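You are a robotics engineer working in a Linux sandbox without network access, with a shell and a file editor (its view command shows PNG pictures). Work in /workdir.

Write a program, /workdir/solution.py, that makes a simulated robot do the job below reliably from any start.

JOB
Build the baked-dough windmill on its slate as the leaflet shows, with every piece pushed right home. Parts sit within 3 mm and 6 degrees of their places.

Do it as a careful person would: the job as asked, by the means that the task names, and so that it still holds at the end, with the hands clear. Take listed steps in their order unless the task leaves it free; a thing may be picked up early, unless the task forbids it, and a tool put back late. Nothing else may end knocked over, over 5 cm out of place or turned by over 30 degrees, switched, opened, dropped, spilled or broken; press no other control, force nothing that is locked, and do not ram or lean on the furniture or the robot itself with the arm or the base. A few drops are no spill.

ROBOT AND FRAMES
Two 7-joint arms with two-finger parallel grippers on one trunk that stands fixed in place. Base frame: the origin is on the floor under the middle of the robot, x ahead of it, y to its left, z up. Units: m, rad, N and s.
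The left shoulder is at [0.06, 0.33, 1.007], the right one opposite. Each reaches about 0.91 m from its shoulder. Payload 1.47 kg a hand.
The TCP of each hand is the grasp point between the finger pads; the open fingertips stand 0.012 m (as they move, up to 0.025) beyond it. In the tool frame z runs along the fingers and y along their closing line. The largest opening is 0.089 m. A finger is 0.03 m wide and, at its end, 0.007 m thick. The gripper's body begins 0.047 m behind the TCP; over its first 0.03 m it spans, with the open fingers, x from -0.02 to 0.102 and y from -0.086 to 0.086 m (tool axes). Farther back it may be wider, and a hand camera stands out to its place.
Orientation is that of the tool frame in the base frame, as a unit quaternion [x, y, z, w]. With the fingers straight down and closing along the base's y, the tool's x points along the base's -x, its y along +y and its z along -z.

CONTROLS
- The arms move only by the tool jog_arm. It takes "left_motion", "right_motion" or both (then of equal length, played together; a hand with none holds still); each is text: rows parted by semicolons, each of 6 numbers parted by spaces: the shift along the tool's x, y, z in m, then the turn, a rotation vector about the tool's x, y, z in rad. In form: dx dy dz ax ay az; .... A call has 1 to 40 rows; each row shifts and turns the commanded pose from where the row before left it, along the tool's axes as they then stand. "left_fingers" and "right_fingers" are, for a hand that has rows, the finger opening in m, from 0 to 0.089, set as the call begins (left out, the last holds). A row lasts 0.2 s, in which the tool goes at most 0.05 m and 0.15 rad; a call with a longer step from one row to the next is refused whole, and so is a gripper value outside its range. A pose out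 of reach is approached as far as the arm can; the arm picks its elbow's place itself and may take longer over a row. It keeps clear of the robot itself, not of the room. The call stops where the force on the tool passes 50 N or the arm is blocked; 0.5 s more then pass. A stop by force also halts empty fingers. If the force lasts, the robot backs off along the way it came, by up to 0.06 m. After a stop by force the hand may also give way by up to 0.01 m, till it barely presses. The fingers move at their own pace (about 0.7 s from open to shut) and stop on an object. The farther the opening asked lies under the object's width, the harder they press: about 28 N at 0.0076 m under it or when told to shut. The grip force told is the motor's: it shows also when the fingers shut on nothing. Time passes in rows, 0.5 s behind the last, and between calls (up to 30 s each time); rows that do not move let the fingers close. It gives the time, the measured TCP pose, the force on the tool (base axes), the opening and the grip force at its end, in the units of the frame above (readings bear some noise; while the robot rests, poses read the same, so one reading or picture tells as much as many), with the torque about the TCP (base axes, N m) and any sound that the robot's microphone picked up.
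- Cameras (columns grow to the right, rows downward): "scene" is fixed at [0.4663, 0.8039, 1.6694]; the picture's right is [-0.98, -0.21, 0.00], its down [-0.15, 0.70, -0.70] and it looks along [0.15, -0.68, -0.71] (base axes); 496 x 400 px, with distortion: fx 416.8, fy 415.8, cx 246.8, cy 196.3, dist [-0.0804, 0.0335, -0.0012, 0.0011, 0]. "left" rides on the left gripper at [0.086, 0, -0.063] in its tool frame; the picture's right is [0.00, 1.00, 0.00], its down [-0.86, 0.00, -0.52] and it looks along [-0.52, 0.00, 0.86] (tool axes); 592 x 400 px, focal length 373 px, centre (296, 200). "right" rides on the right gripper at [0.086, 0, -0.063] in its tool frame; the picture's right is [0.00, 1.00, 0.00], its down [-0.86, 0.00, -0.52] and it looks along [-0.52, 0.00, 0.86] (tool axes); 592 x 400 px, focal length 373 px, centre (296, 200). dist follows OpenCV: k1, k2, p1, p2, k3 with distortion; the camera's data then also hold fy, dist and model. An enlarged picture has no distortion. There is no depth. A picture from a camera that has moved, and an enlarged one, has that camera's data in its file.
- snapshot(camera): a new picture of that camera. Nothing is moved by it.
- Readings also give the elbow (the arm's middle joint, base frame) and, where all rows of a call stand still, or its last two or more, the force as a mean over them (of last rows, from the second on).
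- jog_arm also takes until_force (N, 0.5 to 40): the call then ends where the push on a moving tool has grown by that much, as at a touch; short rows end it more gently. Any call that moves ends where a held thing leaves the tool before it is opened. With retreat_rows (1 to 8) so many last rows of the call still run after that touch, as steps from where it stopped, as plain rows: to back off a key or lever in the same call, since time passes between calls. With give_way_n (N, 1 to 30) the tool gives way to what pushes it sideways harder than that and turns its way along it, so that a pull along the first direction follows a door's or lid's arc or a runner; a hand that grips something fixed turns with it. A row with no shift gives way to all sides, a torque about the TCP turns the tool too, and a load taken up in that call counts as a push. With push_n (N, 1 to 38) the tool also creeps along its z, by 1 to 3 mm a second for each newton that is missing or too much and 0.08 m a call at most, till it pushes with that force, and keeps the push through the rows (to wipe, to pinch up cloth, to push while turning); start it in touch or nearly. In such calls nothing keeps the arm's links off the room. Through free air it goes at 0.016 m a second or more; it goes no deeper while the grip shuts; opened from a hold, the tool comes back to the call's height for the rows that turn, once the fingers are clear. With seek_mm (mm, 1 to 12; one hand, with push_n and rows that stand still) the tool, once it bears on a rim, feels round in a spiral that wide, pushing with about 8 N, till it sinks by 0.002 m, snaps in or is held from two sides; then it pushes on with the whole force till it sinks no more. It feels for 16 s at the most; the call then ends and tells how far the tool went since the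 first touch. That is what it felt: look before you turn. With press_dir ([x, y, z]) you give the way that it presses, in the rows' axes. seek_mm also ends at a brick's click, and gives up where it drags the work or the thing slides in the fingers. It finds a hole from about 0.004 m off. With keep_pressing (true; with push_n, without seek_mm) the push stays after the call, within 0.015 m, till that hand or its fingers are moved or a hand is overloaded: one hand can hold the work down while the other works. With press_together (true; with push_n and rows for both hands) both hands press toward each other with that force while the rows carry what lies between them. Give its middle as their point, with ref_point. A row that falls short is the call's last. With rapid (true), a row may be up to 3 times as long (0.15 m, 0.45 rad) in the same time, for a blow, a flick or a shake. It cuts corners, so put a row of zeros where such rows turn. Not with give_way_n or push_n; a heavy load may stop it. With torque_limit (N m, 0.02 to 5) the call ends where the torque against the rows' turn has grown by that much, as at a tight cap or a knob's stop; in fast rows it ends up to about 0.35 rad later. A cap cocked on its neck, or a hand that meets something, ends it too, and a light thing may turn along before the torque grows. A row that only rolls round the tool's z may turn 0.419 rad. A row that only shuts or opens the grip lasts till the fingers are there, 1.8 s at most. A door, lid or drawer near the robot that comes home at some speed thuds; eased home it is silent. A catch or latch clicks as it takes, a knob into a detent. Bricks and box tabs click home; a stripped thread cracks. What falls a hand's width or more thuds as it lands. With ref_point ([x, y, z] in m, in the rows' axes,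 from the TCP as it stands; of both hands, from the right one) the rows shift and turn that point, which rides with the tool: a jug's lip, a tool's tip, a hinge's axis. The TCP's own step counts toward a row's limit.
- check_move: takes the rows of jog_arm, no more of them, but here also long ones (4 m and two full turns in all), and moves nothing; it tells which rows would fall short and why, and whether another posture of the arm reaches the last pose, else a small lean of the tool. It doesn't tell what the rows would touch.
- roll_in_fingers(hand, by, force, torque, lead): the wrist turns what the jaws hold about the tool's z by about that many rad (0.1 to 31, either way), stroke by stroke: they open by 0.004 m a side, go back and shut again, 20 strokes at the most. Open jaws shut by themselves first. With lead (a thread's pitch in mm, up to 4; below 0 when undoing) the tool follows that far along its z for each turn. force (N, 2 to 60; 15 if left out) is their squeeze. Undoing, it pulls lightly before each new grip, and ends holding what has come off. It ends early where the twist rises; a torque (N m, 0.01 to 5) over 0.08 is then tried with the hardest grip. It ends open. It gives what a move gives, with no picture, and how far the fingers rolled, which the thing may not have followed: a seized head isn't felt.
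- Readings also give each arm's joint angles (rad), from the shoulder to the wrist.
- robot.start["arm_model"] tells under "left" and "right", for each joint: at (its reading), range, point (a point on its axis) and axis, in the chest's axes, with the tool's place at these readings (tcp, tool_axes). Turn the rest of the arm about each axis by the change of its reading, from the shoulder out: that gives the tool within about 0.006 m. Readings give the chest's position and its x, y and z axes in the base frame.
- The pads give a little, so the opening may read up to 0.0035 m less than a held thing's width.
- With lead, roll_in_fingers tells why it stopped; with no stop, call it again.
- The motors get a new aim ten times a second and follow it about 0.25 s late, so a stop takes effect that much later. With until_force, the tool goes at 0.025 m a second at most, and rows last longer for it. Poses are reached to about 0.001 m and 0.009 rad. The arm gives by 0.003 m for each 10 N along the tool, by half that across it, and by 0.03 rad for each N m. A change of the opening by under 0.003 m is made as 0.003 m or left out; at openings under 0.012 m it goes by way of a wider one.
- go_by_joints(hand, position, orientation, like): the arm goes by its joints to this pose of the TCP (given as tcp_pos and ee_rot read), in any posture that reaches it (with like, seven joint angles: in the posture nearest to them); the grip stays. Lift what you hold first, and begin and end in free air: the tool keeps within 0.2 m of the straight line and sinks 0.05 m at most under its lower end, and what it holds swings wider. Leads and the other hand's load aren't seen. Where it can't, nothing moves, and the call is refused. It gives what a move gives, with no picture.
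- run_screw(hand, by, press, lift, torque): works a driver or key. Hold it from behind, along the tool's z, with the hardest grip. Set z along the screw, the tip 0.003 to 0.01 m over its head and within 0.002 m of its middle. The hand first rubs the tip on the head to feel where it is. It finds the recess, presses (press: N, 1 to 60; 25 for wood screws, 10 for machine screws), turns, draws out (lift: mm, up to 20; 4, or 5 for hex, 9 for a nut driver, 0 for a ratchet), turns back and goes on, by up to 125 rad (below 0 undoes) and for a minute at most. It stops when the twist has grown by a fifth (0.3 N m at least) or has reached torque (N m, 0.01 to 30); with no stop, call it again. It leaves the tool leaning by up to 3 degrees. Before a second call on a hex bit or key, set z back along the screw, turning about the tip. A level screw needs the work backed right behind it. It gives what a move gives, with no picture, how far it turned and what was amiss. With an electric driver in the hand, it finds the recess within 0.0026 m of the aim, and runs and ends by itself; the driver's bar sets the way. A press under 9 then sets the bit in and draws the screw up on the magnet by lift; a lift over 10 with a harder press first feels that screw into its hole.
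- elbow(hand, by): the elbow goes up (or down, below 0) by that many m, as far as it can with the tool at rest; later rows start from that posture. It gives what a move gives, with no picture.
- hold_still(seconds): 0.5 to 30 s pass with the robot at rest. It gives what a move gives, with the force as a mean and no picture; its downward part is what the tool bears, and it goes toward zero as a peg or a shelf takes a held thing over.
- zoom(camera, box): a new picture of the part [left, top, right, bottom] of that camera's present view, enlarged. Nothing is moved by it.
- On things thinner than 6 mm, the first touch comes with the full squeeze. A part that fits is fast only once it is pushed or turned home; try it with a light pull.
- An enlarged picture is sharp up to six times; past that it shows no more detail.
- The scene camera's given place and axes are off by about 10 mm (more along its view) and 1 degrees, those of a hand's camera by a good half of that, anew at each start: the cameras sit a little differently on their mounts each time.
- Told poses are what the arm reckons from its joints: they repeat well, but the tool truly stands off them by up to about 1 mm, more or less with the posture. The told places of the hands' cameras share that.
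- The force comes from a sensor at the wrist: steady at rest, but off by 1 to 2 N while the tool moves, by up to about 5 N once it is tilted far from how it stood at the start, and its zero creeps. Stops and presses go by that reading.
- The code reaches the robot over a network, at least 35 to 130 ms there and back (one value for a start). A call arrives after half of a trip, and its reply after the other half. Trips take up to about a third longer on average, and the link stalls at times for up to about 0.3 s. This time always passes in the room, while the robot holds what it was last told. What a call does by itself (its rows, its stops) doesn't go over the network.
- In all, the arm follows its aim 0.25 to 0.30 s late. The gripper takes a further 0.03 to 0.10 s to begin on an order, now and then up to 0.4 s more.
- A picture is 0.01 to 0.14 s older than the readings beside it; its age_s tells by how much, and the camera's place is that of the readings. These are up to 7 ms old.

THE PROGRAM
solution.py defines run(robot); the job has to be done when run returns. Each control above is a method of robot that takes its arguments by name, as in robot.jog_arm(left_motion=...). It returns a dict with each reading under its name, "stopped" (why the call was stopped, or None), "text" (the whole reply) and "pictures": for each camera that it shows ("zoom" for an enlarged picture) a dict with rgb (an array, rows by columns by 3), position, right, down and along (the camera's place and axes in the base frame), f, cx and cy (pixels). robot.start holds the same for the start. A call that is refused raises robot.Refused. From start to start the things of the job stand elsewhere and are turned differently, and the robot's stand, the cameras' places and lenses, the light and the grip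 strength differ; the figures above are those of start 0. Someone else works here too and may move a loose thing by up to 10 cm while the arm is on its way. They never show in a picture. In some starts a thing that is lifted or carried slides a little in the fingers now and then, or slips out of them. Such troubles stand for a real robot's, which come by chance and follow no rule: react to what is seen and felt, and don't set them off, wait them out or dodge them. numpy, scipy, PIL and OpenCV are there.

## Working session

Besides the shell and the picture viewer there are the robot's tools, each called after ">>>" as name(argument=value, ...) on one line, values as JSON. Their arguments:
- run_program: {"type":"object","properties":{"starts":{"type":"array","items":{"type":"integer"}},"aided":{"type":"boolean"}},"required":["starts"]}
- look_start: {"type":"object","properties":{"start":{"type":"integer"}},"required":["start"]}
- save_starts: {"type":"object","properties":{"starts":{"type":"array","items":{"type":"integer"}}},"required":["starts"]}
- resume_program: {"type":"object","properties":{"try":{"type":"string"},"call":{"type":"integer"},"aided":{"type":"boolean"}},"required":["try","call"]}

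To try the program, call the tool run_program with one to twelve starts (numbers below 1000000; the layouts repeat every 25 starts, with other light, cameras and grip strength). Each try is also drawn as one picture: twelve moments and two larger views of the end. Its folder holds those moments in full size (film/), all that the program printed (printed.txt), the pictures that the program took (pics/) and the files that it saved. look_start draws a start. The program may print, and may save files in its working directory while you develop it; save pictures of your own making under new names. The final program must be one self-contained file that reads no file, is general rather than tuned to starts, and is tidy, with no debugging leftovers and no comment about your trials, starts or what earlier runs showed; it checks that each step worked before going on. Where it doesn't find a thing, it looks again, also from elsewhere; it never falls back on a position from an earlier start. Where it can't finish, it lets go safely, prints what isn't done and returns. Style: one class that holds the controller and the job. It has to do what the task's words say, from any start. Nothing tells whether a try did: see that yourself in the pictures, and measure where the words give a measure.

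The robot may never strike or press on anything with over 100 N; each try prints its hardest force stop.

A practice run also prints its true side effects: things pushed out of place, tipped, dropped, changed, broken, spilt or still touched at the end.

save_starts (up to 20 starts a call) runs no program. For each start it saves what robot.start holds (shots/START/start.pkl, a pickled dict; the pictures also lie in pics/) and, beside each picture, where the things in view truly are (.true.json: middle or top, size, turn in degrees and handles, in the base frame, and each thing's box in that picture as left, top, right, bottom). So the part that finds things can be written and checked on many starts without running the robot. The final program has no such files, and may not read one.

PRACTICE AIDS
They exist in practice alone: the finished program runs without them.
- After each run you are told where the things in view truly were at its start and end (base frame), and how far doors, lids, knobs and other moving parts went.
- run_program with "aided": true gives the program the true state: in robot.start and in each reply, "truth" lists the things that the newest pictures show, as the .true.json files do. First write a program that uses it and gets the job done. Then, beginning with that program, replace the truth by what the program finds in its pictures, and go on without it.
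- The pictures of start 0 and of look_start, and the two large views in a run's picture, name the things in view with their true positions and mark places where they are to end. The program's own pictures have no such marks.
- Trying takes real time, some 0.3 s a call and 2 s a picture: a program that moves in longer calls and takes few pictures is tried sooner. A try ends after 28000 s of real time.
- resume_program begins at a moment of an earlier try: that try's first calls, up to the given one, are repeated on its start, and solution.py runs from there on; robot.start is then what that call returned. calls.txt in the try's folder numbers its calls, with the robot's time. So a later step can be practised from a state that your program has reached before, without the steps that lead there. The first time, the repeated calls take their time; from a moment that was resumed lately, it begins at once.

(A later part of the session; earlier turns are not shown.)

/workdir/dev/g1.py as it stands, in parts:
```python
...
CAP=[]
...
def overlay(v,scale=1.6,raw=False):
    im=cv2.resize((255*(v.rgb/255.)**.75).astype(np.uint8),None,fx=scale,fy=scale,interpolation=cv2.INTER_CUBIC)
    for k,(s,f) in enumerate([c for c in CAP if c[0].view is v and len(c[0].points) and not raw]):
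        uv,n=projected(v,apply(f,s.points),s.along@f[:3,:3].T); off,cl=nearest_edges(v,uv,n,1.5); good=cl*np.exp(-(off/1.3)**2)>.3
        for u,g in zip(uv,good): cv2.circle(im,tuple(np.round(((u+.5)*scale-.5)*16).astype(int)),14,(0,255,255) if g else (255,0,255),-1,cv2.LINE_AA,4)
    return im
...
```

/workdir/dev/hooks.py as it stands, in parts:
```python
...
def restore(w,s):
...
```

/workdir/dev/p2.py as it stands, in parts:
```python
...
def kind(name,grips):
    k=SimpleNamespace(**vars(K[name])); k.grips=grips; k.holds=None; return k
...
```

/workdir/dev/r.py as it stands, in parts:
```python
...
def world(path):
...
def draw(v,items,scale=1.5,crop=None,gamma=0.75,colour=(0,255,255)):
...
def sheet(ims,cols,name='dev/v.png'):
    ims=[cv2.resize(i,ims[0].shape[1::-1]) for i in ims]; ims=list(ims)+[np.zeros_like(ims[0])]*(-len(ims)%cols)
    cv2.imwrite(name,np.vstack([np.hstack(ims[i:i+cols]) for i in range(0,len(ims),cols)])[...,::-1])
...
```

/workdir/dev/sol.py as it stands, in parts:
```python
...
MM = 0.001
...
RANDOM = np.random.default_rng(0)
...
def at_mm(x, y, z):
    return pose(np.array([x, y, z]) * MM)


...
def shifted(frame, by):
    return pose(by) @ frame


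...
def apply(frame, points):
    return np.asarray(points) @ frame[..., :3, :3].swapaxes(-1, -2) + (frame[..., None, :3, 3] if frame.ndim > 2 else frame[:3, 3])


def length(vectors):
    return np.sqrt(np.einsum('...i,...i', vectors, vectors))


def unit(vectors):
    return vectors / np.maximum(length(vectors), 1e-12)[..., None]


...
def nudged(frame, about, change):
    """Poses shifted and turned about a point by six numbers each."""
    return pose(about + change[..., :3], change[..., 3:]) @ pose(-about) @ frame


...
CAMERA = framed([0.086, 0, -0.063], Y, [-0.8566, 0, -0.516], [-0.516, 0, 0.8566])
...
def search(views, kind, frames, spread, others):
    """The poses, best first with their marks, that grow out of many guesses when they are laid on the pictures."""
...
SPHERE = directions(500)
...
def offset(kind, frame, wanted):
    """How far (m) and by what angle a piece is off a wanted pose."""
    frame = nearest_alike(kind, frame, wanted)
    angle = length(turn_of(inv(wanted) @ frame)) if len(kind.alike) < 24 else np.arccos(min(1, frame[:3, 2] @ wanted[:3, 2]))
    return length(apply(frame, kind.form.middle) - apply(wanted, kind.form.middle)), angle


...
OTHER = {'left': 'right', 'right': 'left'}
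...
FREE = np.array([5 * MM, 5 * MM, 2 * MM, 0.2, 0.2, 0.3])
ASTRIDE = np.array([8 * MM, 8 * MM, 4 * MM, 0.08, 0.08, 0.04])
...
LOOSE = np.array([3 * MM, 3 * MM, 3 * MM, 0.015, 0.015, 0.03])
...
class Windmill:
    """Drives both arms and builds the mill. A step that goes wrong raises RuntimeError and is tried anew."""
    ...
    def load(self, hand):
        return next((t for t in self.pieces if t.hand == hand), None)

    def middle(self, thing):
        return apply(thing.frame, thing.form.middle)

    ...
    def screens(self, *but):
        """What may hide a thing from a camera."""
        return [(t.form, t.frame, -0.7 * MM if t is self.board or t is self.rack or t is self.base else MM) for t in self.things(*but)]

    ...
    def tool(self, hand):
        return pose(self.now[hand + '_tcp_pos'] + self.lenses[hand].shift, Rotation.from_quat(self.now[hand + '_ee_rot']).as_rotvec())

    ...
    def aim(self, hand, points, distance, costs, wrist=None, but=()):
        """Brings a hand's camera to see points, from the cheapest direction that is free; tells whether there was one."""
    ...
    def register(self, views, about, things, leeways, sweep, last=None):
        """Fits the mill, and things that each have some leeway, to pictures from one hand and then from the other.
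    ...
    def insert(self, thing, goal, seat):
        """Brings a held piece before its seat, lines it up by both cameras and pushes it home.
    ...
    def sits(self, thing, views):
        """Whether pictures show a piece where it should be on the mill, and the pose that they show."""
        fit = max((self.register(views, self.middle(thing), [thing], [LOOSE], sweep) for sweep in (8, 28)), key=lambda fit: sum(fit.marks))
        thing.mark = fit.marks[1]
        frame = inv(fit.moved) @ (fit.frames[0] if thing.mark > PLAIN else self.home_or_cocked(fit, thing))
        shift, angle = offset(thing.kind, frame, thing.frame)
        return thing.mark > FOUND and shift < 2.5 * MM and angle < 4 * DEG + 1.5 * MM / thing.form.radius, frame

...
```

```bash
cd /workdir && export OMP_NUM_THREADS=1; cat > dev/z6.py <<'E'
import sys; sys.path.insert(0,'dev')
from r import *
import re
for d in sorted(glob.glob('runs/029_*')+glob.glob('runs/03[012]_*')):
  for l in open(d+'/log.txt'):
    if not re.search(r"watch \['(left|right)'\]",l): continue
    n=int(l.split()[0]); f=sorted(x for x in glob.glob(d+'/s*_reg.pkl') if int(x.rsplit('/s',1)[1][:4])>=n)[0]
    s=pickle.load(open(f,'rb')); w=Windmill(Dummy); restore(w,s); w.now=dict(s['now']); al=[w.base,w.rack,w.board]+w.pieces
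    th=al[s['i'][0]]; hand=th.hand; rim=s['args'][0]; o=OTHER[hand]
    print(d,th.name,hand,w.tool(hand)[:3,2].round(2).tolist(),'y',w.tool(hand)[:3,1].round(2).tolist())
    skin = apply(th.frame, th.form.skin)
    lead = skin[np.argsort(length(skin - rim))[:len(skin) // 3]].mean(axis=0)
    points = [*(rim + 0.008 * SPHERE[::50] * [1, 1, 0] + [0, 0, 2 * MM]), *(lead + 0.008 * SPHERE[::50])]
    own = unit(rim - (w.tool(hand) @ CAMERA)[:3, 3])
    costs = 4 * np.maximum(0.8 - np.abs(SPHERE @ w.tool(hand)[:3, 1]), 0) + 2 * (SPHERE @ own) ** 2 + 2 * (SPHERE[:, 2] + 0.5) ** 2
    got=[]; tried=[]
    w.move=lambda h,path=(),opening=None,**k:(got.append(path[-1]),w.now.update({h+'_tcp_pos':path[-1][:3,3]-w.lenses[h].shift}),True)[-1]
    keep=dict(w.now); R=w.reach
    def reach(h,g,op): r=R(h,g,op); tried.append(r); return r
    w.reach=reach
    for sc,dist in((1,.33),(1,.27),(1,.42),(1,.5),(.4,.33)):
        w.now=dict(keep); got.clear(); tried.clear(); t=time.time(); r=w.aim(o,points,dist,costs*sc,but=[th])
        a=(got[0]@CAMERA)[:3,2] if got else None
        print('   ',sc,dist,r,tried,a if a is None else (a.round(2).tolist(),round(float(costs[(SPHERE@a).argmax()]),1)),f'{time.time()-t:.1f}s')
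E
python dev/z6.py
```

```text
runs/029_start208 door wall left [0.0, -0.01, -1.0] y [-1.0, -0.0, 0.0]
    1 0.33 False [False, False, False, False, False] None 4.0s
    1 0.27 False [False, False, False] None 2.4s
    1 0.42 True [False, True] ([0.9, -0.11, -0.43], 0.2) 1.2s
    1 0.5 True [True] ([0.9, -0.11, -0.43], 0.2) 0.4s
    0.4 0.33 True [False, False, True] ([0.96, -0.04, -0.29], 0.2) 2.3s
runs/029_start208 picket fence left [0.01, -0.0, -1.0] y [-1.0, 0.01, -0.01]
    1 0.33 False [False, False, False, False, False] None 3.3s
    1 0.27 False [False, False] None 1.5s
    1 0.42 False [False, False, False, False, False] None 3.5s
    1 0.5 False [False, False, False, False, False] None 3.7s
    0.4 0.33 False [False, False, False, False, False] None 3.7s
runs/031_start245 door wall left [-0.01, 0.0, -1.0] y [-1.0, 0.0, 0.01]
    1 0.33 False [False, False, False, False, False] None 3.8s
    1 0.27 False [False, False, False] None 2.4s
    1 0.42 True [False, True] ([0.96, -0.04, -0.29], 0.2) 1.2s
    1 0.5 True [True] ([0.9, -0.11, -0.43], 0.2) 0.4s
    0.4 0.33 True [False, True] ([0.96, -0.04, -0.29], 0.2) 1.4s
runs/031_start246 picket fence right [-0.0, -0.0, -1.0] y [1.0, -0.01, -0.0]
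    1 0.33 False [False, False, False, False, False] None 3.5s
    1 0.27 False [False, False, False] None 2.3s
    1 0.42 False [False, False, False, False, False] None 3.5s
    1 0.5 True [False, True] ([0.96, -0.04, -0.29], 0.2) 1.5s
    0.4 0.33 True [False, False, False, False, True] ([0.81, -0.17, -0.56], 0.6) 3.3s
runs/031_start246 medium storey right [0.0, -0.26, -0.97] y [1.0, -0.0, 0.0]
    1 0.33 False [False, False, False, False, False] None 3.8s
    1 0.27 False [False, False, False, False, False] None 3.6s
    1 0.42 True [False, True] ([0.86, 0.01, -0.51], 0.3) 1.1s
    1 0.5 True [True] ([0.92, 0.08, -0.37], 0.1) 0.4s
    0.4 0.33 True [False, True] ([0.96, -0.04, -0.29], 0.2) 1.3s
runs/031_start247 picket fence left [-0.0, -0.01, -1.0] y [-1.0, 0.01, 0.0]
    1 0.33 False [False, False, False, False, False] None 3.1s
    1 0.27 False [False, False] None 1.5s
    1 0.42 False [False, False, False, False, False] None 3.5s
    1 0.5 True [False, False, False, False, True] ([0.86, 0.01, -0.51], 0.4) 3.4s
    0.4 0.33 False [False, False, False, False, False] None 3.4s
runs/032_start246 small storey right [0.0, -0.26, -0.97] y [1.0, 0.0, 0.0]
    1 0.33 False [False, False, False, False, False] None 3.7s
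    1 0.27 False [False, False, False, False, False] None 3.8s
    1 0.42 True [True] ([0.92, 0.08, -0.37], 0.1) 0.5s
    1 0.5 True [True] ([0.92, 0.08, -0.37], 0.1) 0.4s
    0.4 0.33 True [False, False, True] ([0.86, 0.01, -0.51], 0.3) 2.2s
```

```bash
cd /workdir && export OMP_NUM_THREADS=1; for a in "030_start243 459" "030_start239 436" "029_start200 541" "030_start236 322" "030_start234 421"; do set -- $a; awk -v n=$2 '$1>=n && $1<=n+4 && /reg|short/' runs/$1/log.txt | cut -c1-200; echo; done
cat > dev/z7.py <<'E'
import sys; sys.path.insert(0,'dev')
from r import *
ims=[]
for f in ('s0228_hunt','s0240_hunt','s0247_hunt'):
    w,V,s=world(f'runs/032_start246/{f}.pkl'); th=w.all[s['i']]; kind=th.kind; others=w.screens(th)
    med=w.built[-1]; seat=med.frame@at_mm(0,0,30)
    print(f,len(V),(w.middle(th)*1000).round(1),'seat',(apply(seat,th.form.middle)*1000).round(1))
    for name,sp,up,n in (('astride',ASTRIDE,0,8000),('wide',np.array([10*MM,10*MM,6*MM,.2,.2,.1]),0,8000),('wide+5',np.array([10*MM,10*MM,5*MM,.2,.2,.1]),5*MM,8000),('wide16k',np.array([10*MM,10*MM,5*MM,.2,.2,.1]),5*MM,20000)):
        for rep in range(3):
            t=time.time(); fr=shifted(seat,Z*up); tipped=nudged(fr[None],apply(fr,kind.form.middle)[None],RANDOM.normal(size=(n,6))*sp)
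            m,F=search(V,kind,tipped,FREE,others)[0]
            print('  ',name,round(m,2),(apply(F,th.form.middle)*1000).round(1),round(np.degrees(np.arccos(F[2,2])),1),f'{time.time()-t:.1f}')
    ims+=[draw(v,[(th.form,F,others)],1.0) for v in V]
sheet(ims,3)
E
python dev/z7.py
```

```text
 459  1125s     reg2/8 mill 0.86 [-0.9 -0.1  0.2][ 0.1 -0.2  0. ] | roof 0.73 [-1.   0.2  1. ][ 0.3 -0.4 -0. ]  | small storey 0.73 [-0.2 -0.3 -0.1][ 0.1 -0.1  0.1] 
 459  1125s     reg2/28 mill 0.86 [-1.   0.2  0.2][-0.  -0.3  0. ] | roof 0.72 [-1.   0.2  1.1][ 0.2 -0.4 -0. ]  | small storey 0.71 [-0.1  2.7  0.1][ 0.1 -0.1  0.2] 
 459  1125s    short [ 0.1  0.4 29.3] [-0.3  0.1  0.2] [8.6 7.3 7.3] home [737.5  70.4 924.2] [0.7s]

 436  1082s     reg2/8 mill 0.88 [ 0.2 -0.2  0.2][ 0.1 -0.  -0. ] | roof 0.73 [-0.6  0.   1.4][-0.  -0.5  0.2]  | small storey 0.69 [ 0.2  2.  -0.4][ 0.  -0.1 -0.5] 
 436  1082s     reg2/28 mill 0.87 [ 0.2 -0.2  0.2][ 0.1 -0.  -0. ] | roof 0.73 [-0.6  0.   1.4][-0.  -0.5  0.2]  | small storey 0.69 [ 0.2  2.  -0.4][ 0.  -0.1 -0.5] 
 436  1082s    short [ 1.1 -0.6 27.8] [-0.3 -0.3  0.1] [8.8 7.3 6.9] home [785.8  23.6 924. ] [0.6s]

 541  1392s     reg2/8 mill 0.87 [ 0.3 -0.3  0.4][ 0.1 -0.1  0.1] | roof 0.69 [-0.1 -0.4 -0. ][ 0.3  0.1 -0.1]  | small storey 0.71 [ 0.7 -0.2  0. ][ 0.1 -0.1 -0.3] 
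 541  1392s     reg2/28 mill 0.83 [-0.2 -1.1  0.6][ 0.3 -0.2  0.2] | roof 0.65 [ 0.3 -0.3 -0.3][ 0.4 -0.4 -0. ]  | small storey 0.62 [-0.9 -8.1 -1.3][-0.1  0.1 -0.7] 
 541  1392s    short [-0.6 -0.8 27.7] [-0.   0.3  0.3] [8.7 6.9 7.1] home [785.6 -80.9 923.5] [0.8s]

 322   807s     reg2/8 mill 0.57 [ 0.  -0.4  0.1][0.1 0.  0. ] | large storey 0.69 [ 0.7  0.  -0.1][ 0.1 -0.1 -0. ]  | gallery deck 0.76 [0.2 0.1 0.4][-0.2  0.  -0. ] 
 322   807s     reg2/28 mill 0.41 [ 2.3  0.3 -0.8][-0.3  0.4 -0.1] | large storey 0.66 [-0.6 -0.   0.9][ 0.1 -0.4  0.1]  | gallery deck 0.74 [-3.4 -0.4 -1.2][-0.  0.  0.] 
 322   807s    short [-0.3  0.2 30.5] [0.  0.4 0.2] [5.7 6.9 7.6] home [684.4  71.2 833.2] [0.8s]

 421   960s     reg2/8 mill 0.76 [-0.7  0.3  1. ][-0.1 -0.2  0. ] | roof 0.60 [ 0.4 -0.2  0.1][ 0.  -1.1  0.2]  | small storey 0.62 [ 0.  -0.3  0.4][-0.   0.2  0.1] 
 421   960s     reg2/28 mill 0.70 [ 0.9 -0.1  0.1][-0.   0.3 -0. ] | roof 0.55 [ 1.  -0.2 -0.2][ 0.3 -1.7  0.1]  | small storey 0.65 [1.6 0.8 0.2][-0.3  0.  -2.8] 
 421   960s    short [ 1.   0.9 27.7] [-1.3  0.2 -0.1] [7.6 6.  6.2] home [635.4  70.9 923.9] [0.8s]
 424   962s     reg2/t mill 0.78 [-0.7  0.5  0.8][-0.1 -0.2  0. ] | roof 0.58 [ 0.4 -0.2  0.1][ 0.  -1.   0.1]  | small storey 0.61 [ 0.1 -0.3  0.4][-0.   0.2  0.3] 
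 424   962s    short [-0.3 -0.2 17.4] [ 0.1  0.3 -0. ] [7.8 5.8 6.1] home [635.5  71.1 923.8] [0.2s]

s0228_hunt 3 [558.4 -91.5 796. ] seat [585.5 -81.4 913.5]
   astride 0.62 [585.7 -64.8 919.9] 19.4 0.3
   astride 0.34 [585.8 -68.3 919.4] 5.2 0.1
   astride 0.62 [585.7 -64.8 919.9] 19.0 0.1
   wide 0.62 [585.7 -64.9 919.9] 19.6 0.1
   wide 0.62 [585.7 -64.9 919.9] 19.6 0.1
   wide 0.62 [585.6 -64.8 919.9] 19.6 0.1
   wide+5 0.6 [585.7 -64.9 920. ] 19.8 0.1
   wide+5 0.62 [585.7 -64.9 919.9] 19.6 0.1
   wide+5 0.61 [585.6 -64.9 920. ] 19.8 0.1
   wide16k 0.62 [585.7 -64.9 920. ] 19.8 0.1
   wide16k 0.59 [585.6 -64.9 920. ] 19.8 0.1
   wide16k 0.62 [585.7 -64.8 919.9] 19.4 0.1
s0240_hunt 3 [557.5 -92.6 797.1] seat [585.5 -81.4 913.5]
   astride 0.64 [586.1 -62.2 919.1] 20.6 0.3
   astride 0.63 [586.1 -62.2 919.2] 20.7 0.1
   astride 0.31 [586.5 -63.3 917.8] 4.7 0.1
   wide 0.64 [586.1 -62.2 919.1] 20.6 0.1
   wide 0.63 [586.1 -62.3 919.2] 20.8 0.1
   wide 0.64 [586.1 -62.2 919.1] 20.6 0.1
   wide+5 0.64 [586.1 -62.2 919.1] 20.6 0.1
   wide+5 0.63 [586.1 -62.2 919.1] 20.6 0.1
   wide+5 0.64 [586.1 -62.2 919.1] 20.6 0.1
   wide16k 0.63 [586.1 -62.2 919.2] 20.6 0.2
   wide16k 0.62 [586.1 -62.2 919.1] 20.5 0.1
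   wide16k 0.64 [586.1 -62.2 919.2] 20.6 0.1
s0247_hunt 3 [543.2 -82.6 794.6] seat [585.5 -81.4 913.5]
   astride 0.47 [586.1 -62.4 919.6] 20.9 0.3
   astride 0.25 [585.3 -64.3 922.6] 8.2 0.1
   astride 0.23 [586.6 -63.5 924.2] 12.5 0.1
   wide 0.23 [584.4 -61.4 917.4] 17.3 0.1
   wide 0.49 [586.1 -62.5 919.8] 21.0 0.1
   wide 0.25 [584.6 -62.4 916.8] 15.7 0.1
   wide+5 0.49 [586.1 -62.5 919.8] 20.9 0.1
   wide+5 0.49 [586.1 -62.4 919.7] 21.0 0.1
   wide+5 0.49 [586.2 -62.3 919.4] 20.4 0.1
   wide16k 0.47 [586.1 -62.4 919.7] 20.9 0.1
   wide16k 0.48 [586.1 -62.4 919.6] 20.8 0.1
   wide16k 0.49 [586.1 -62.5 919.7] 20.9 0.1
```

View /workdir/dev/v.png

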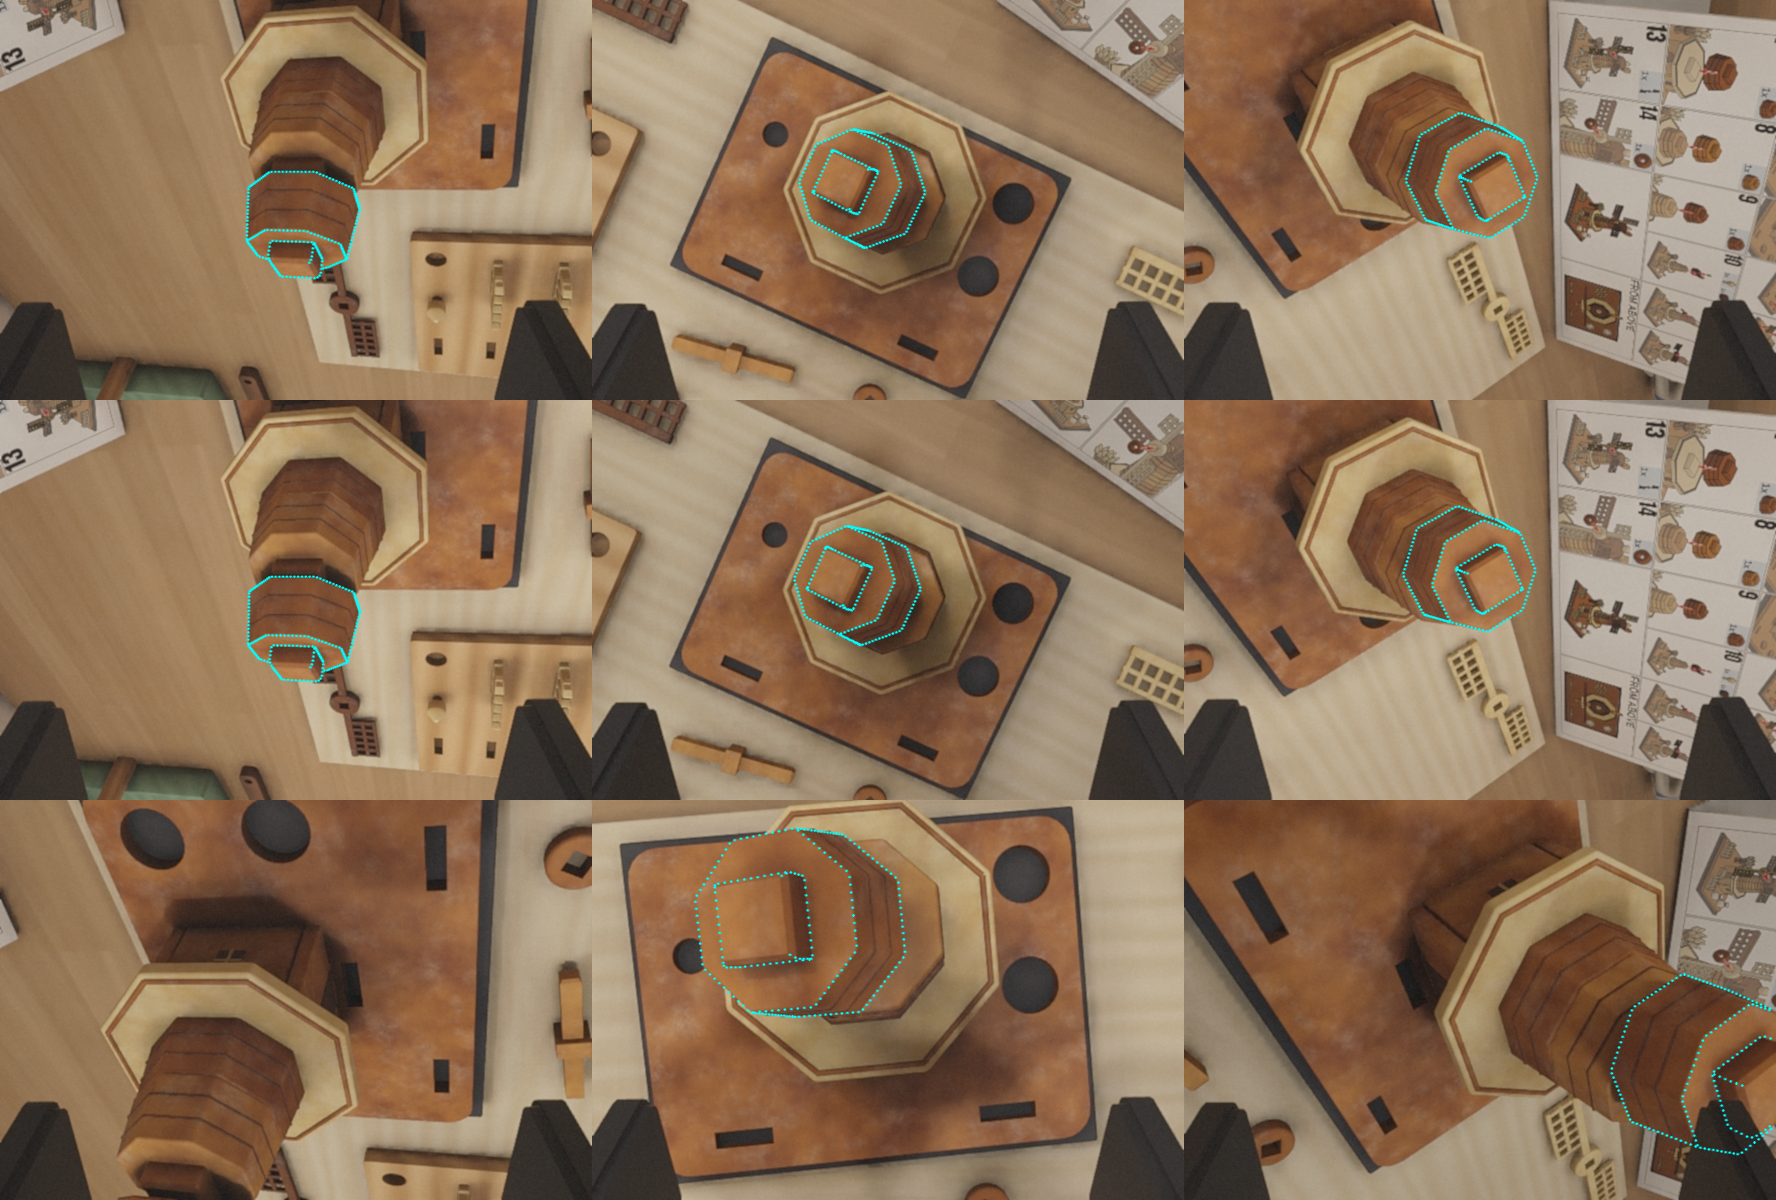

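```bash
cd /workdir && awk '$1>=525 && $1<=665' runs/032_start238/log.txt | grep -v "reg2/28\|reg[34]/28" | cut -c1-215 | grep -v "reg2/8" | head -75; for d in runs/031_*; do grep -A200 "MOUNT hub cap" $d/log.txt | grep -m1 GAUGE | cut -c13-40; done | tr '\n' ' '
```

```text
 525  1226s   picked None o 0.0261 F 5.5 [0.4s]
 528  1243s    watch ['right', 'left'] [-0.2 -0.9 -0.4] [0.7s]
 531  1243s     reg3/8 mill 0.54 [-0.5  0.3 -0.8][-0.1 -0.9 -0.3] | hub cap 0.51 [-0.9  0.   0.7][0.  0.2 1.2]  | axle 0.68 [ 0.3 -0.3  0.4][-0.  -0.1  0.3] 
 531  1243s    short [-0.2  1.8 40. ] [-0.8 -0.1 -1.4] [5.4 5.1 6.8] home [625.8 -29.4 943.9] [1.2s]
 535  1246s     reg3/t mill 0.53 [-0.2  0.1 -0.8][-0.1 -1.  -0.3] | hub cap 0.46 [-0.8 -0.   0.6][0.  0.2 0. ]  | axle 0.70 [ 0.2 -0.3  0.1][-0.1 -0.1  0.4] 
 535  1246s    short [ 0.2  0.7 27.7] [-0.   0.   1.2] [5.3 4.6 7. ] home [626.2 -29.5 943.6] [0.4s]
 539  1248s     reg3/t mill 0.54 [-0.2  0.1 -0.8][-0.  -1.  -0.3] | hub cap 0.47 [-0.8  0.   0.6][ 0.   0.2 -0.4]  | axle 0.71 [ 0.2 -0.3  0. ][-0.  -0.1  0.4] 
 539  1248s    short [ 0.2  0.3 28. ] [-0.3 -0.1  0.5] [5.4 4.7 7.1] home [626.2 -29.5 943.7] [0.4s]
 540  1250s    FAKE {'stage': 1, 'n': -1}
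 541  1251s     felt [-0.6, 1.2, -1.5] [568.5 -29.7 943.1]
 542  1253s     free  [579.2 -30.2 942.8] F [-0.6, 1.2, -1.3] M [-0.01, -0.17, -0.17]
 543  1255s     felt [-0.8, 1.0, -1.5] [578.9 -29.6 943.7]
 546  1255s      reg3/t mill 0.54 [-0.4  0.2 -0.6][-0.  -1.  -0.2] | hub cap 0.41 [-0.6  0.2  0.2][ 0.   0.3 -2.3]  | axle 0.71 [ 0.1 -0.4 -0.2][-0.1 -0.   0.4] 
 546  1255s     short [-0.1  0.8 17.7] [0.3 0.2 2.1] [5.4 4.1 7.1] home [626.3 -29.7 943.8] [0.4s]
 547  1257s     free  [582.6 -29.8 942.1] F [-0.5, 1.6, -0.7] M [-0.01, -0.16, -0.22]
 548  1258s     felt [-0.6, 1.7, -0.7] [582.4 -29.4 943. ]
 551  1258s      reg3/t mill 0.52 [-0.5  0.1 -1.1][ 0.  -1.1 -0.2] | hub cap 0.47 [-0.4  0.1 -0.1][ 0.1  0.3 -0.8]  | axle 0.67 [ 0.1 -0.4 -0.4][-0.2 -0.1  0.4] 
 551  1258s     short [ 0.   0.3 14.4] [-0.  -0.2  0.2] [5.2 4.7 6.7] home [626.4 -29.7 943.4] [0.4s]
 555  1260s      reg3/t mill 0.52 [-0.7  0.2 -1.2][ 0.1 -1.2 -0.2] | hub cap 0.46 [-0.3  0.1 -0.2][ 0.1  0.3 -0.6]  | axle 0.69 [ 0.3 -0.4 -0.5][-0.2  0.   0.5] 
 555  1260s     short [ 0.1  0.3 14.6] [-0.1 -0.2 -0. ] [5.2 4.6 6.9] home [626.5 -29.6 943.4] [0.4s]
 555  1260s     SHOVE hub cap [ 0.1  0.3 14.6] slack 0
 555  1260s      let go hub cap [-0.6, 1.7, -0.9] None [606.9 -29.7 943.3]
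 559  1270s      free  [592.6 -29.9 941.6] F [-1.6, 1.4, -1.1] M [-0.01, -0.18, -0.17]
 560  1272s     shoved [0.1s]
 560  1272s    slide_in True
 560  1272s    let go None [-0.6, 1.2, -1.3] None None
 566  1275s     reg4/8 mill 0.56 [ 0.9 -0.6 -0.7][ 0.1 -0.6  0.2] | hub cap 0.55 [-0.  -1.2 -1.2][-5.8 -1.6  0. ] 
 574  1304s     reg3/8 mill 0.47 [ 1.2 -0.2 -0. ][0.1 0.2 0.1] | hub cap 0.52 [ 0.6 -1.1 -1.7][-0.7 -2.8 -0.4] 
 574  1304s    !! verify the hub cap does not sit right
 574  1304s   !! insert the hub cap does not sit right
 580  1327s    GAUGE [2.9 0. ]  dar 3.0,-0.3 lig 3.0,-0.4 [1.3s]
 584  1348s     spot roof 0.5 moved [0.4 0.8]  [0.0s]
 586  1352s     free  [747.4 -29.2 976.1] F [-0.4, 1.1, -0.7] M [-0.15, -0.1, -0.08]
 588  1355s    PLUMB hold right 12 9.0 [0.5, -0.0, -0.87] o 0.0119 F 8.6 [-0.5, 0.9, -0.5]
 589  1357s    let go None [0.0, 1.1, -0.7] None None
 591  1361s   PLUMB False [1.6s]
 596  1381s    GAUGE [ 0.6 -0.4]  dar 0.7,-0.7 lig 0.7,-0.9 [1.2s]
 596  1381s   PLUMB True [1.3s]
 596  1381s   seek hub cap
 603  1402s    hunt hub cap 0.15 [641.2 -10.6 778.6]  [0.3s]
 603  1402s    hunt hub cap 0.4 [621.6 -16.2 792.9]  [0.2s]
 603  1402s    hunt hub cap 0.53 [623.9 -37.  783.9]  [0.4s]
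 603  1402s   route hub cap left final 3.33 w 26 z src [1.0, -0.0, 0.05] dst [1.0, -0.0, -0.0] [2.7s]
 607  1424s     spot hub cap 0.45 moved [0.8 1.1]  [0.0s]
 609  1429s     free  [596.2 -30.1 941.4] F [-0.8, 1.5, 8.8] M [0.03, 1.28, -0.22]
 612  1434s   picked None o 0.0261 F 4.6 [0.3s]
 614  1443s    watch ['left', 'right'] [-0.2  0.8 -0.5] [0.7s]
 617  1443s     reg3/8 mill 0.53 [-0.1  0.2 -0.7][-0.1 -0.8  0.5] | hub cap 0.45 [-2.5  0.1  1.9][-0.   0.1  6. ]  | axle 0.61 [0.4 0.4 0.5][ 0.1 -0.2  0.5] 
 617  1443s     reg3/8 mill 0.46 [-1.5 -0.2 -0.7][-0.1 -0.6  0.1] | hub cap 0.51 [-3.  -0.1  3. ][0.1 0.  1.4]  | axle 0.43 [ 0.6 -0.2  0.1][ 0.4 -0.1  0.1] 
 617  1443s     reg3/8 mill 0.47 [-1.4 -0.2 -0.7][-0.1 -0.6  0.1] | hub cap 0.51 [-2.9 -0.1  2.9][0.2 0.  1.7]  | axle 0.43 [ 0.7 -0.3  0. ][0.4 0.1 0. ] 
 617  1443s    short [-2.9  1.8 38.9] [-0.9 -0.9 -6. ] [5.3 4.5 6.1] home [614.5 -31.8 943.8] [4.1s]
 621  1449s     reg3/t mill 0.50 [ 0.2  0.3 -0.8][-0.2 -0.9  0.5] | hub cap 0.41 [-2.5  0.2  1.9][-0.   0.1  7.7]  | axle 0.64 [0.4 0.6 0.6][ 0.1 -0.3  0.5] 
 621  1449s    short [ 1.1 -0.  27.8] [-0.1  0.  -2. ] [5.  4.1 6.4] home [614.8 -31.5 943.9] [0.3s]
 625  1451s     reg3/8 mill 0.51 [-0.1  0.1 -0.8][-0.2 -0.8  0.5] | hub cap 0.42 [-2.4  0.3  1.9][-0.   0.1 10.9]  | axle 0.64 [0.5 0.6 0.6][-0.2 -0.4  0.2] 
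 625  1451s     reg3/8 mill 0.50 [-1.  -0.1 -0.7][-0.2 -0.6  0.3] | hub cap 0.48 [-0.5 -0.   0.6][ 0.  -0.1  0. ]  | axle 0.62 [0.6 1.5 1. ][-0.3 -0.5  0. ] 
 625  1451s     reg3/8 mill 0.50 [-1.  -0.2 -0.7][-0.2 -0.6  0.3] | hub cap 0.48 [-0.7 -0.   0.7][ 0.1 -0.   0.5]  | axle 0.62 [0.6 1.6 1. ][-0.3 -0.6 -0. ] 
 625  1451s    short [-1.1  0.9 31.8] [-3.7 -3.3 -3. ] [5.  4.5 6.7] home [614.3 -30.4 944.1] [3.8s]
 629  1456s     reg3/t mill 0.48 [-0.1  0.1 -0.7][-0.2 -0.7  0.5] | hub cap 0.41 [-0.6 -0.   0.7][ 0.1 -0.   0.2]  | axle 0.65 [0.4 1.  0.7][-0.1 -0.4  0.3] 
 629  1456s    short [ 0.7 -0.4 29.7] [-0.1  0.   0.1] [4.8 4.1 6.5] home [615.7 -29.4 944.5] [0.4s]
 633  1458s     reg3/8 mill 0.50 [-0.8 -0.3 -0.8][-0.2 -0.8  0.5] | hub cap 0.44 [-1.  -0.1  1. ][ 0.  -0.   0.1]  | axle 0.63 [0.5 0.4 0.4][ 0.2 -0.4  0.5] 
 633  1458s    short [-3.4  2.3 31.4] [-0.   0.2 -0. ] [4.9 4.9 6.4] home [613.1 -32.5 943.2] [1.1s]
 634  1460s    FAKE {'stage': 1, 'n': -1}
 635  1462s     felt [-0.6, 1.6, 8.8] [564.8 -36.6 940. ]
 636  1464s     free  [574.9 -36.1 940.9] F [-0.8, 1.4, 8.4] M [-0.09, 1.22, -0.24]
 637  1465s     felt [-0.7, 1.4, 8.8] [574.8 -36.2 941.2]
 640  1465s      reg3/t mill 0.43 [-0.   0.2 -0.6][-0.2 -0.6  0.4] | hub cap 0.43 [-1.6 -0.   1.7][ 0.1 -0.1  0.7]  | axle 0.68 [ 0.4 -0.   0.1][ 0.3 -0.3  0.7] 
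 640  1465s     short [ 0.5  0.5 19.5] [-0.   0.2 -0.4] [4.3 4.3 6.8] home [614.8 -31.5 943.7] [0.3s]
 641  1467s     free  [577.9 -36.3 940. ] F [-1.7, 1.4, 8.8] M [-0.08, 1.27, -0.23]
 642  1468s     felt [-1.4, 1.4, 8.6] [577.8 -36.4 940.4]
 645  1468s      reg3/t mill 0.36 [ 1.7 -0.1 -0.7][-0.2 -0.6  0.4] | hub cap 0.42 [-1.8 -0.   1.8][ 0.1 -0.1  0.6]  | axle 0.59 [-0.2 -0.   0.1][ 0.4 -0.3  0.7] 
 645  1468s     short [ 0.2 -0.2 17.4] [ 0.   0.1 -0.3] [3.6 4.2 5.9] home [615.8 -31.9 943.5] [0.4s]
 645  1468s    slide_in False
 649  1471s     reg3/8 mill 0.47 [ 2.  -0.1 -0.6][-0.2 -0.5  0.4] | hub cap 0.42 [-2.4 -0.2  2.4][ 0.  -0.1 -0.1]  | axle 0.63 [0.6 0.3 0.5][ 0.6 -1.1  1.1] 
 649  1471s     reg3/8 mill 0.50 [ 2.4  0.1 -0.7][-0.2 -0.8  0.3] | hub cap 0.44 [-0.1  0.   0.2][-0.   0.  -0.7]  | axle 0.67 [ 0.3 -0.1  0.1][ 0.2 -0.3  0.5] 
 649  1471s     reg3/8 mill 0.50 [ 2.4  0.1 -0.7][-0.2 -0.8  0.3] | hub cap 0.44 [-0.1  0.   0.1][-0.   0.  -0.3]  | axle 0.66 [ 0.2 -0.1  0.1][ 0.2 -0.3  0.5] 
   GAUGE [0.6 0. ]  gal 0.7,    GAUGE [ 1.5 -0.4]  gal 1.    GAUGE [2.1 0.8]  gal 1.2,    GAUGE [0.1 0.3]  gal 1.3,    GAUGE [ 0.5 -1. ]  gal 0.    GAUGE [0.4 0.1]  gal 1.0,    GAUGE [ 0.6 -0.6]  gal -0    GAUGE [ 0.8 -0.6]  gal -0    GAUGE [ 1.2 -1. ]  gal 0. 
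```

```bash
cd /workdir && export OMP_NUM_THREADS=1; awk '$1>=561 && $1<=574' runs/032_start238/log.txt | cut -c1-200; cat > dev/z8.py <<'E'
import sys; sys.path.insert(0,'dev')
from g1 import *
ims=[]
for f in ('s0566_reg','s0574_reg'):
    w,V,s=world(f'runs/032_start238/{f}.pkl'); th=w.all[s['i'][0]]
    for rep in range(3):
        CAP.clear(); g,F=w.sits(th,V); print(f,g,round(th.mark,2),np.array(offset(th.kind,F,th.frame))*[1000,57.3],(apply(F,th.form.middle)-w.middle(th))*1000)
    CAP.clear(); w.register(V,w.middle(th),[th],[LOOSE],8); ims+=[overlay(v,1.1) for v in V]
sheet(ims,3)
E
python dev/z8.py
```

```text
 566  1275s     reg4/8 mill 0.56 [ 0.9 -0.6 -0.7][ 0.1 -0.6  0.2] | hub cap 0.55 [-0.  -1.2 -1.2][-5.8 -1.6  0. ] 
 566  1275s     reg4/28 mill 0.52 [ 1.1 -0.6 -0.5][ 0.  -0.6  0.3] | hub cap 0.62 [ 9.6 -0.7  3.8][-13.    0.2   0.2] 
 574  1304s     reg3/8 mill 0.47 [ 1.2 -0.2 -0. ][0.1 0.2 0.1] | hub cap 0.52 [ 0.6 -1.1 -1.7][-0.7 -2.8 -0.4] 
 574  1304s     reg3/28 mill 0.47 [ 1.3 -0.2 -0. ][0.1 0.2 0.1] | hub cap 0.54 [ 0.6 -0.9 -1.8][-11.7  -2.8  -0.7] 
 574  1304s    !! verify the hub cap does not sit right
 574  1304s   !! insert the hub cap does not sit right
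s0566_reg False 0.62 [10.3 13. ] [ 9.6 -0.7  3.8]
s0566_reg False 0.62 [10.3 13. ] [ 9.6 -0.7  3.8]
s0566_reg False 0.62 [10.3 13. ] [ 9.6 -0.7  3.8]
s0574_reg False 0.54 [ 2.1 12. ] [ 0.6 -0.9 -1.8]
s0574_reg False 0.54 [ 2.1 12. ] [ 0.6 -0.9 -1.8]
s0574_reg False 0.54 [ 2.1 12. ] [ 0.6 -0.9 -1.8]
```

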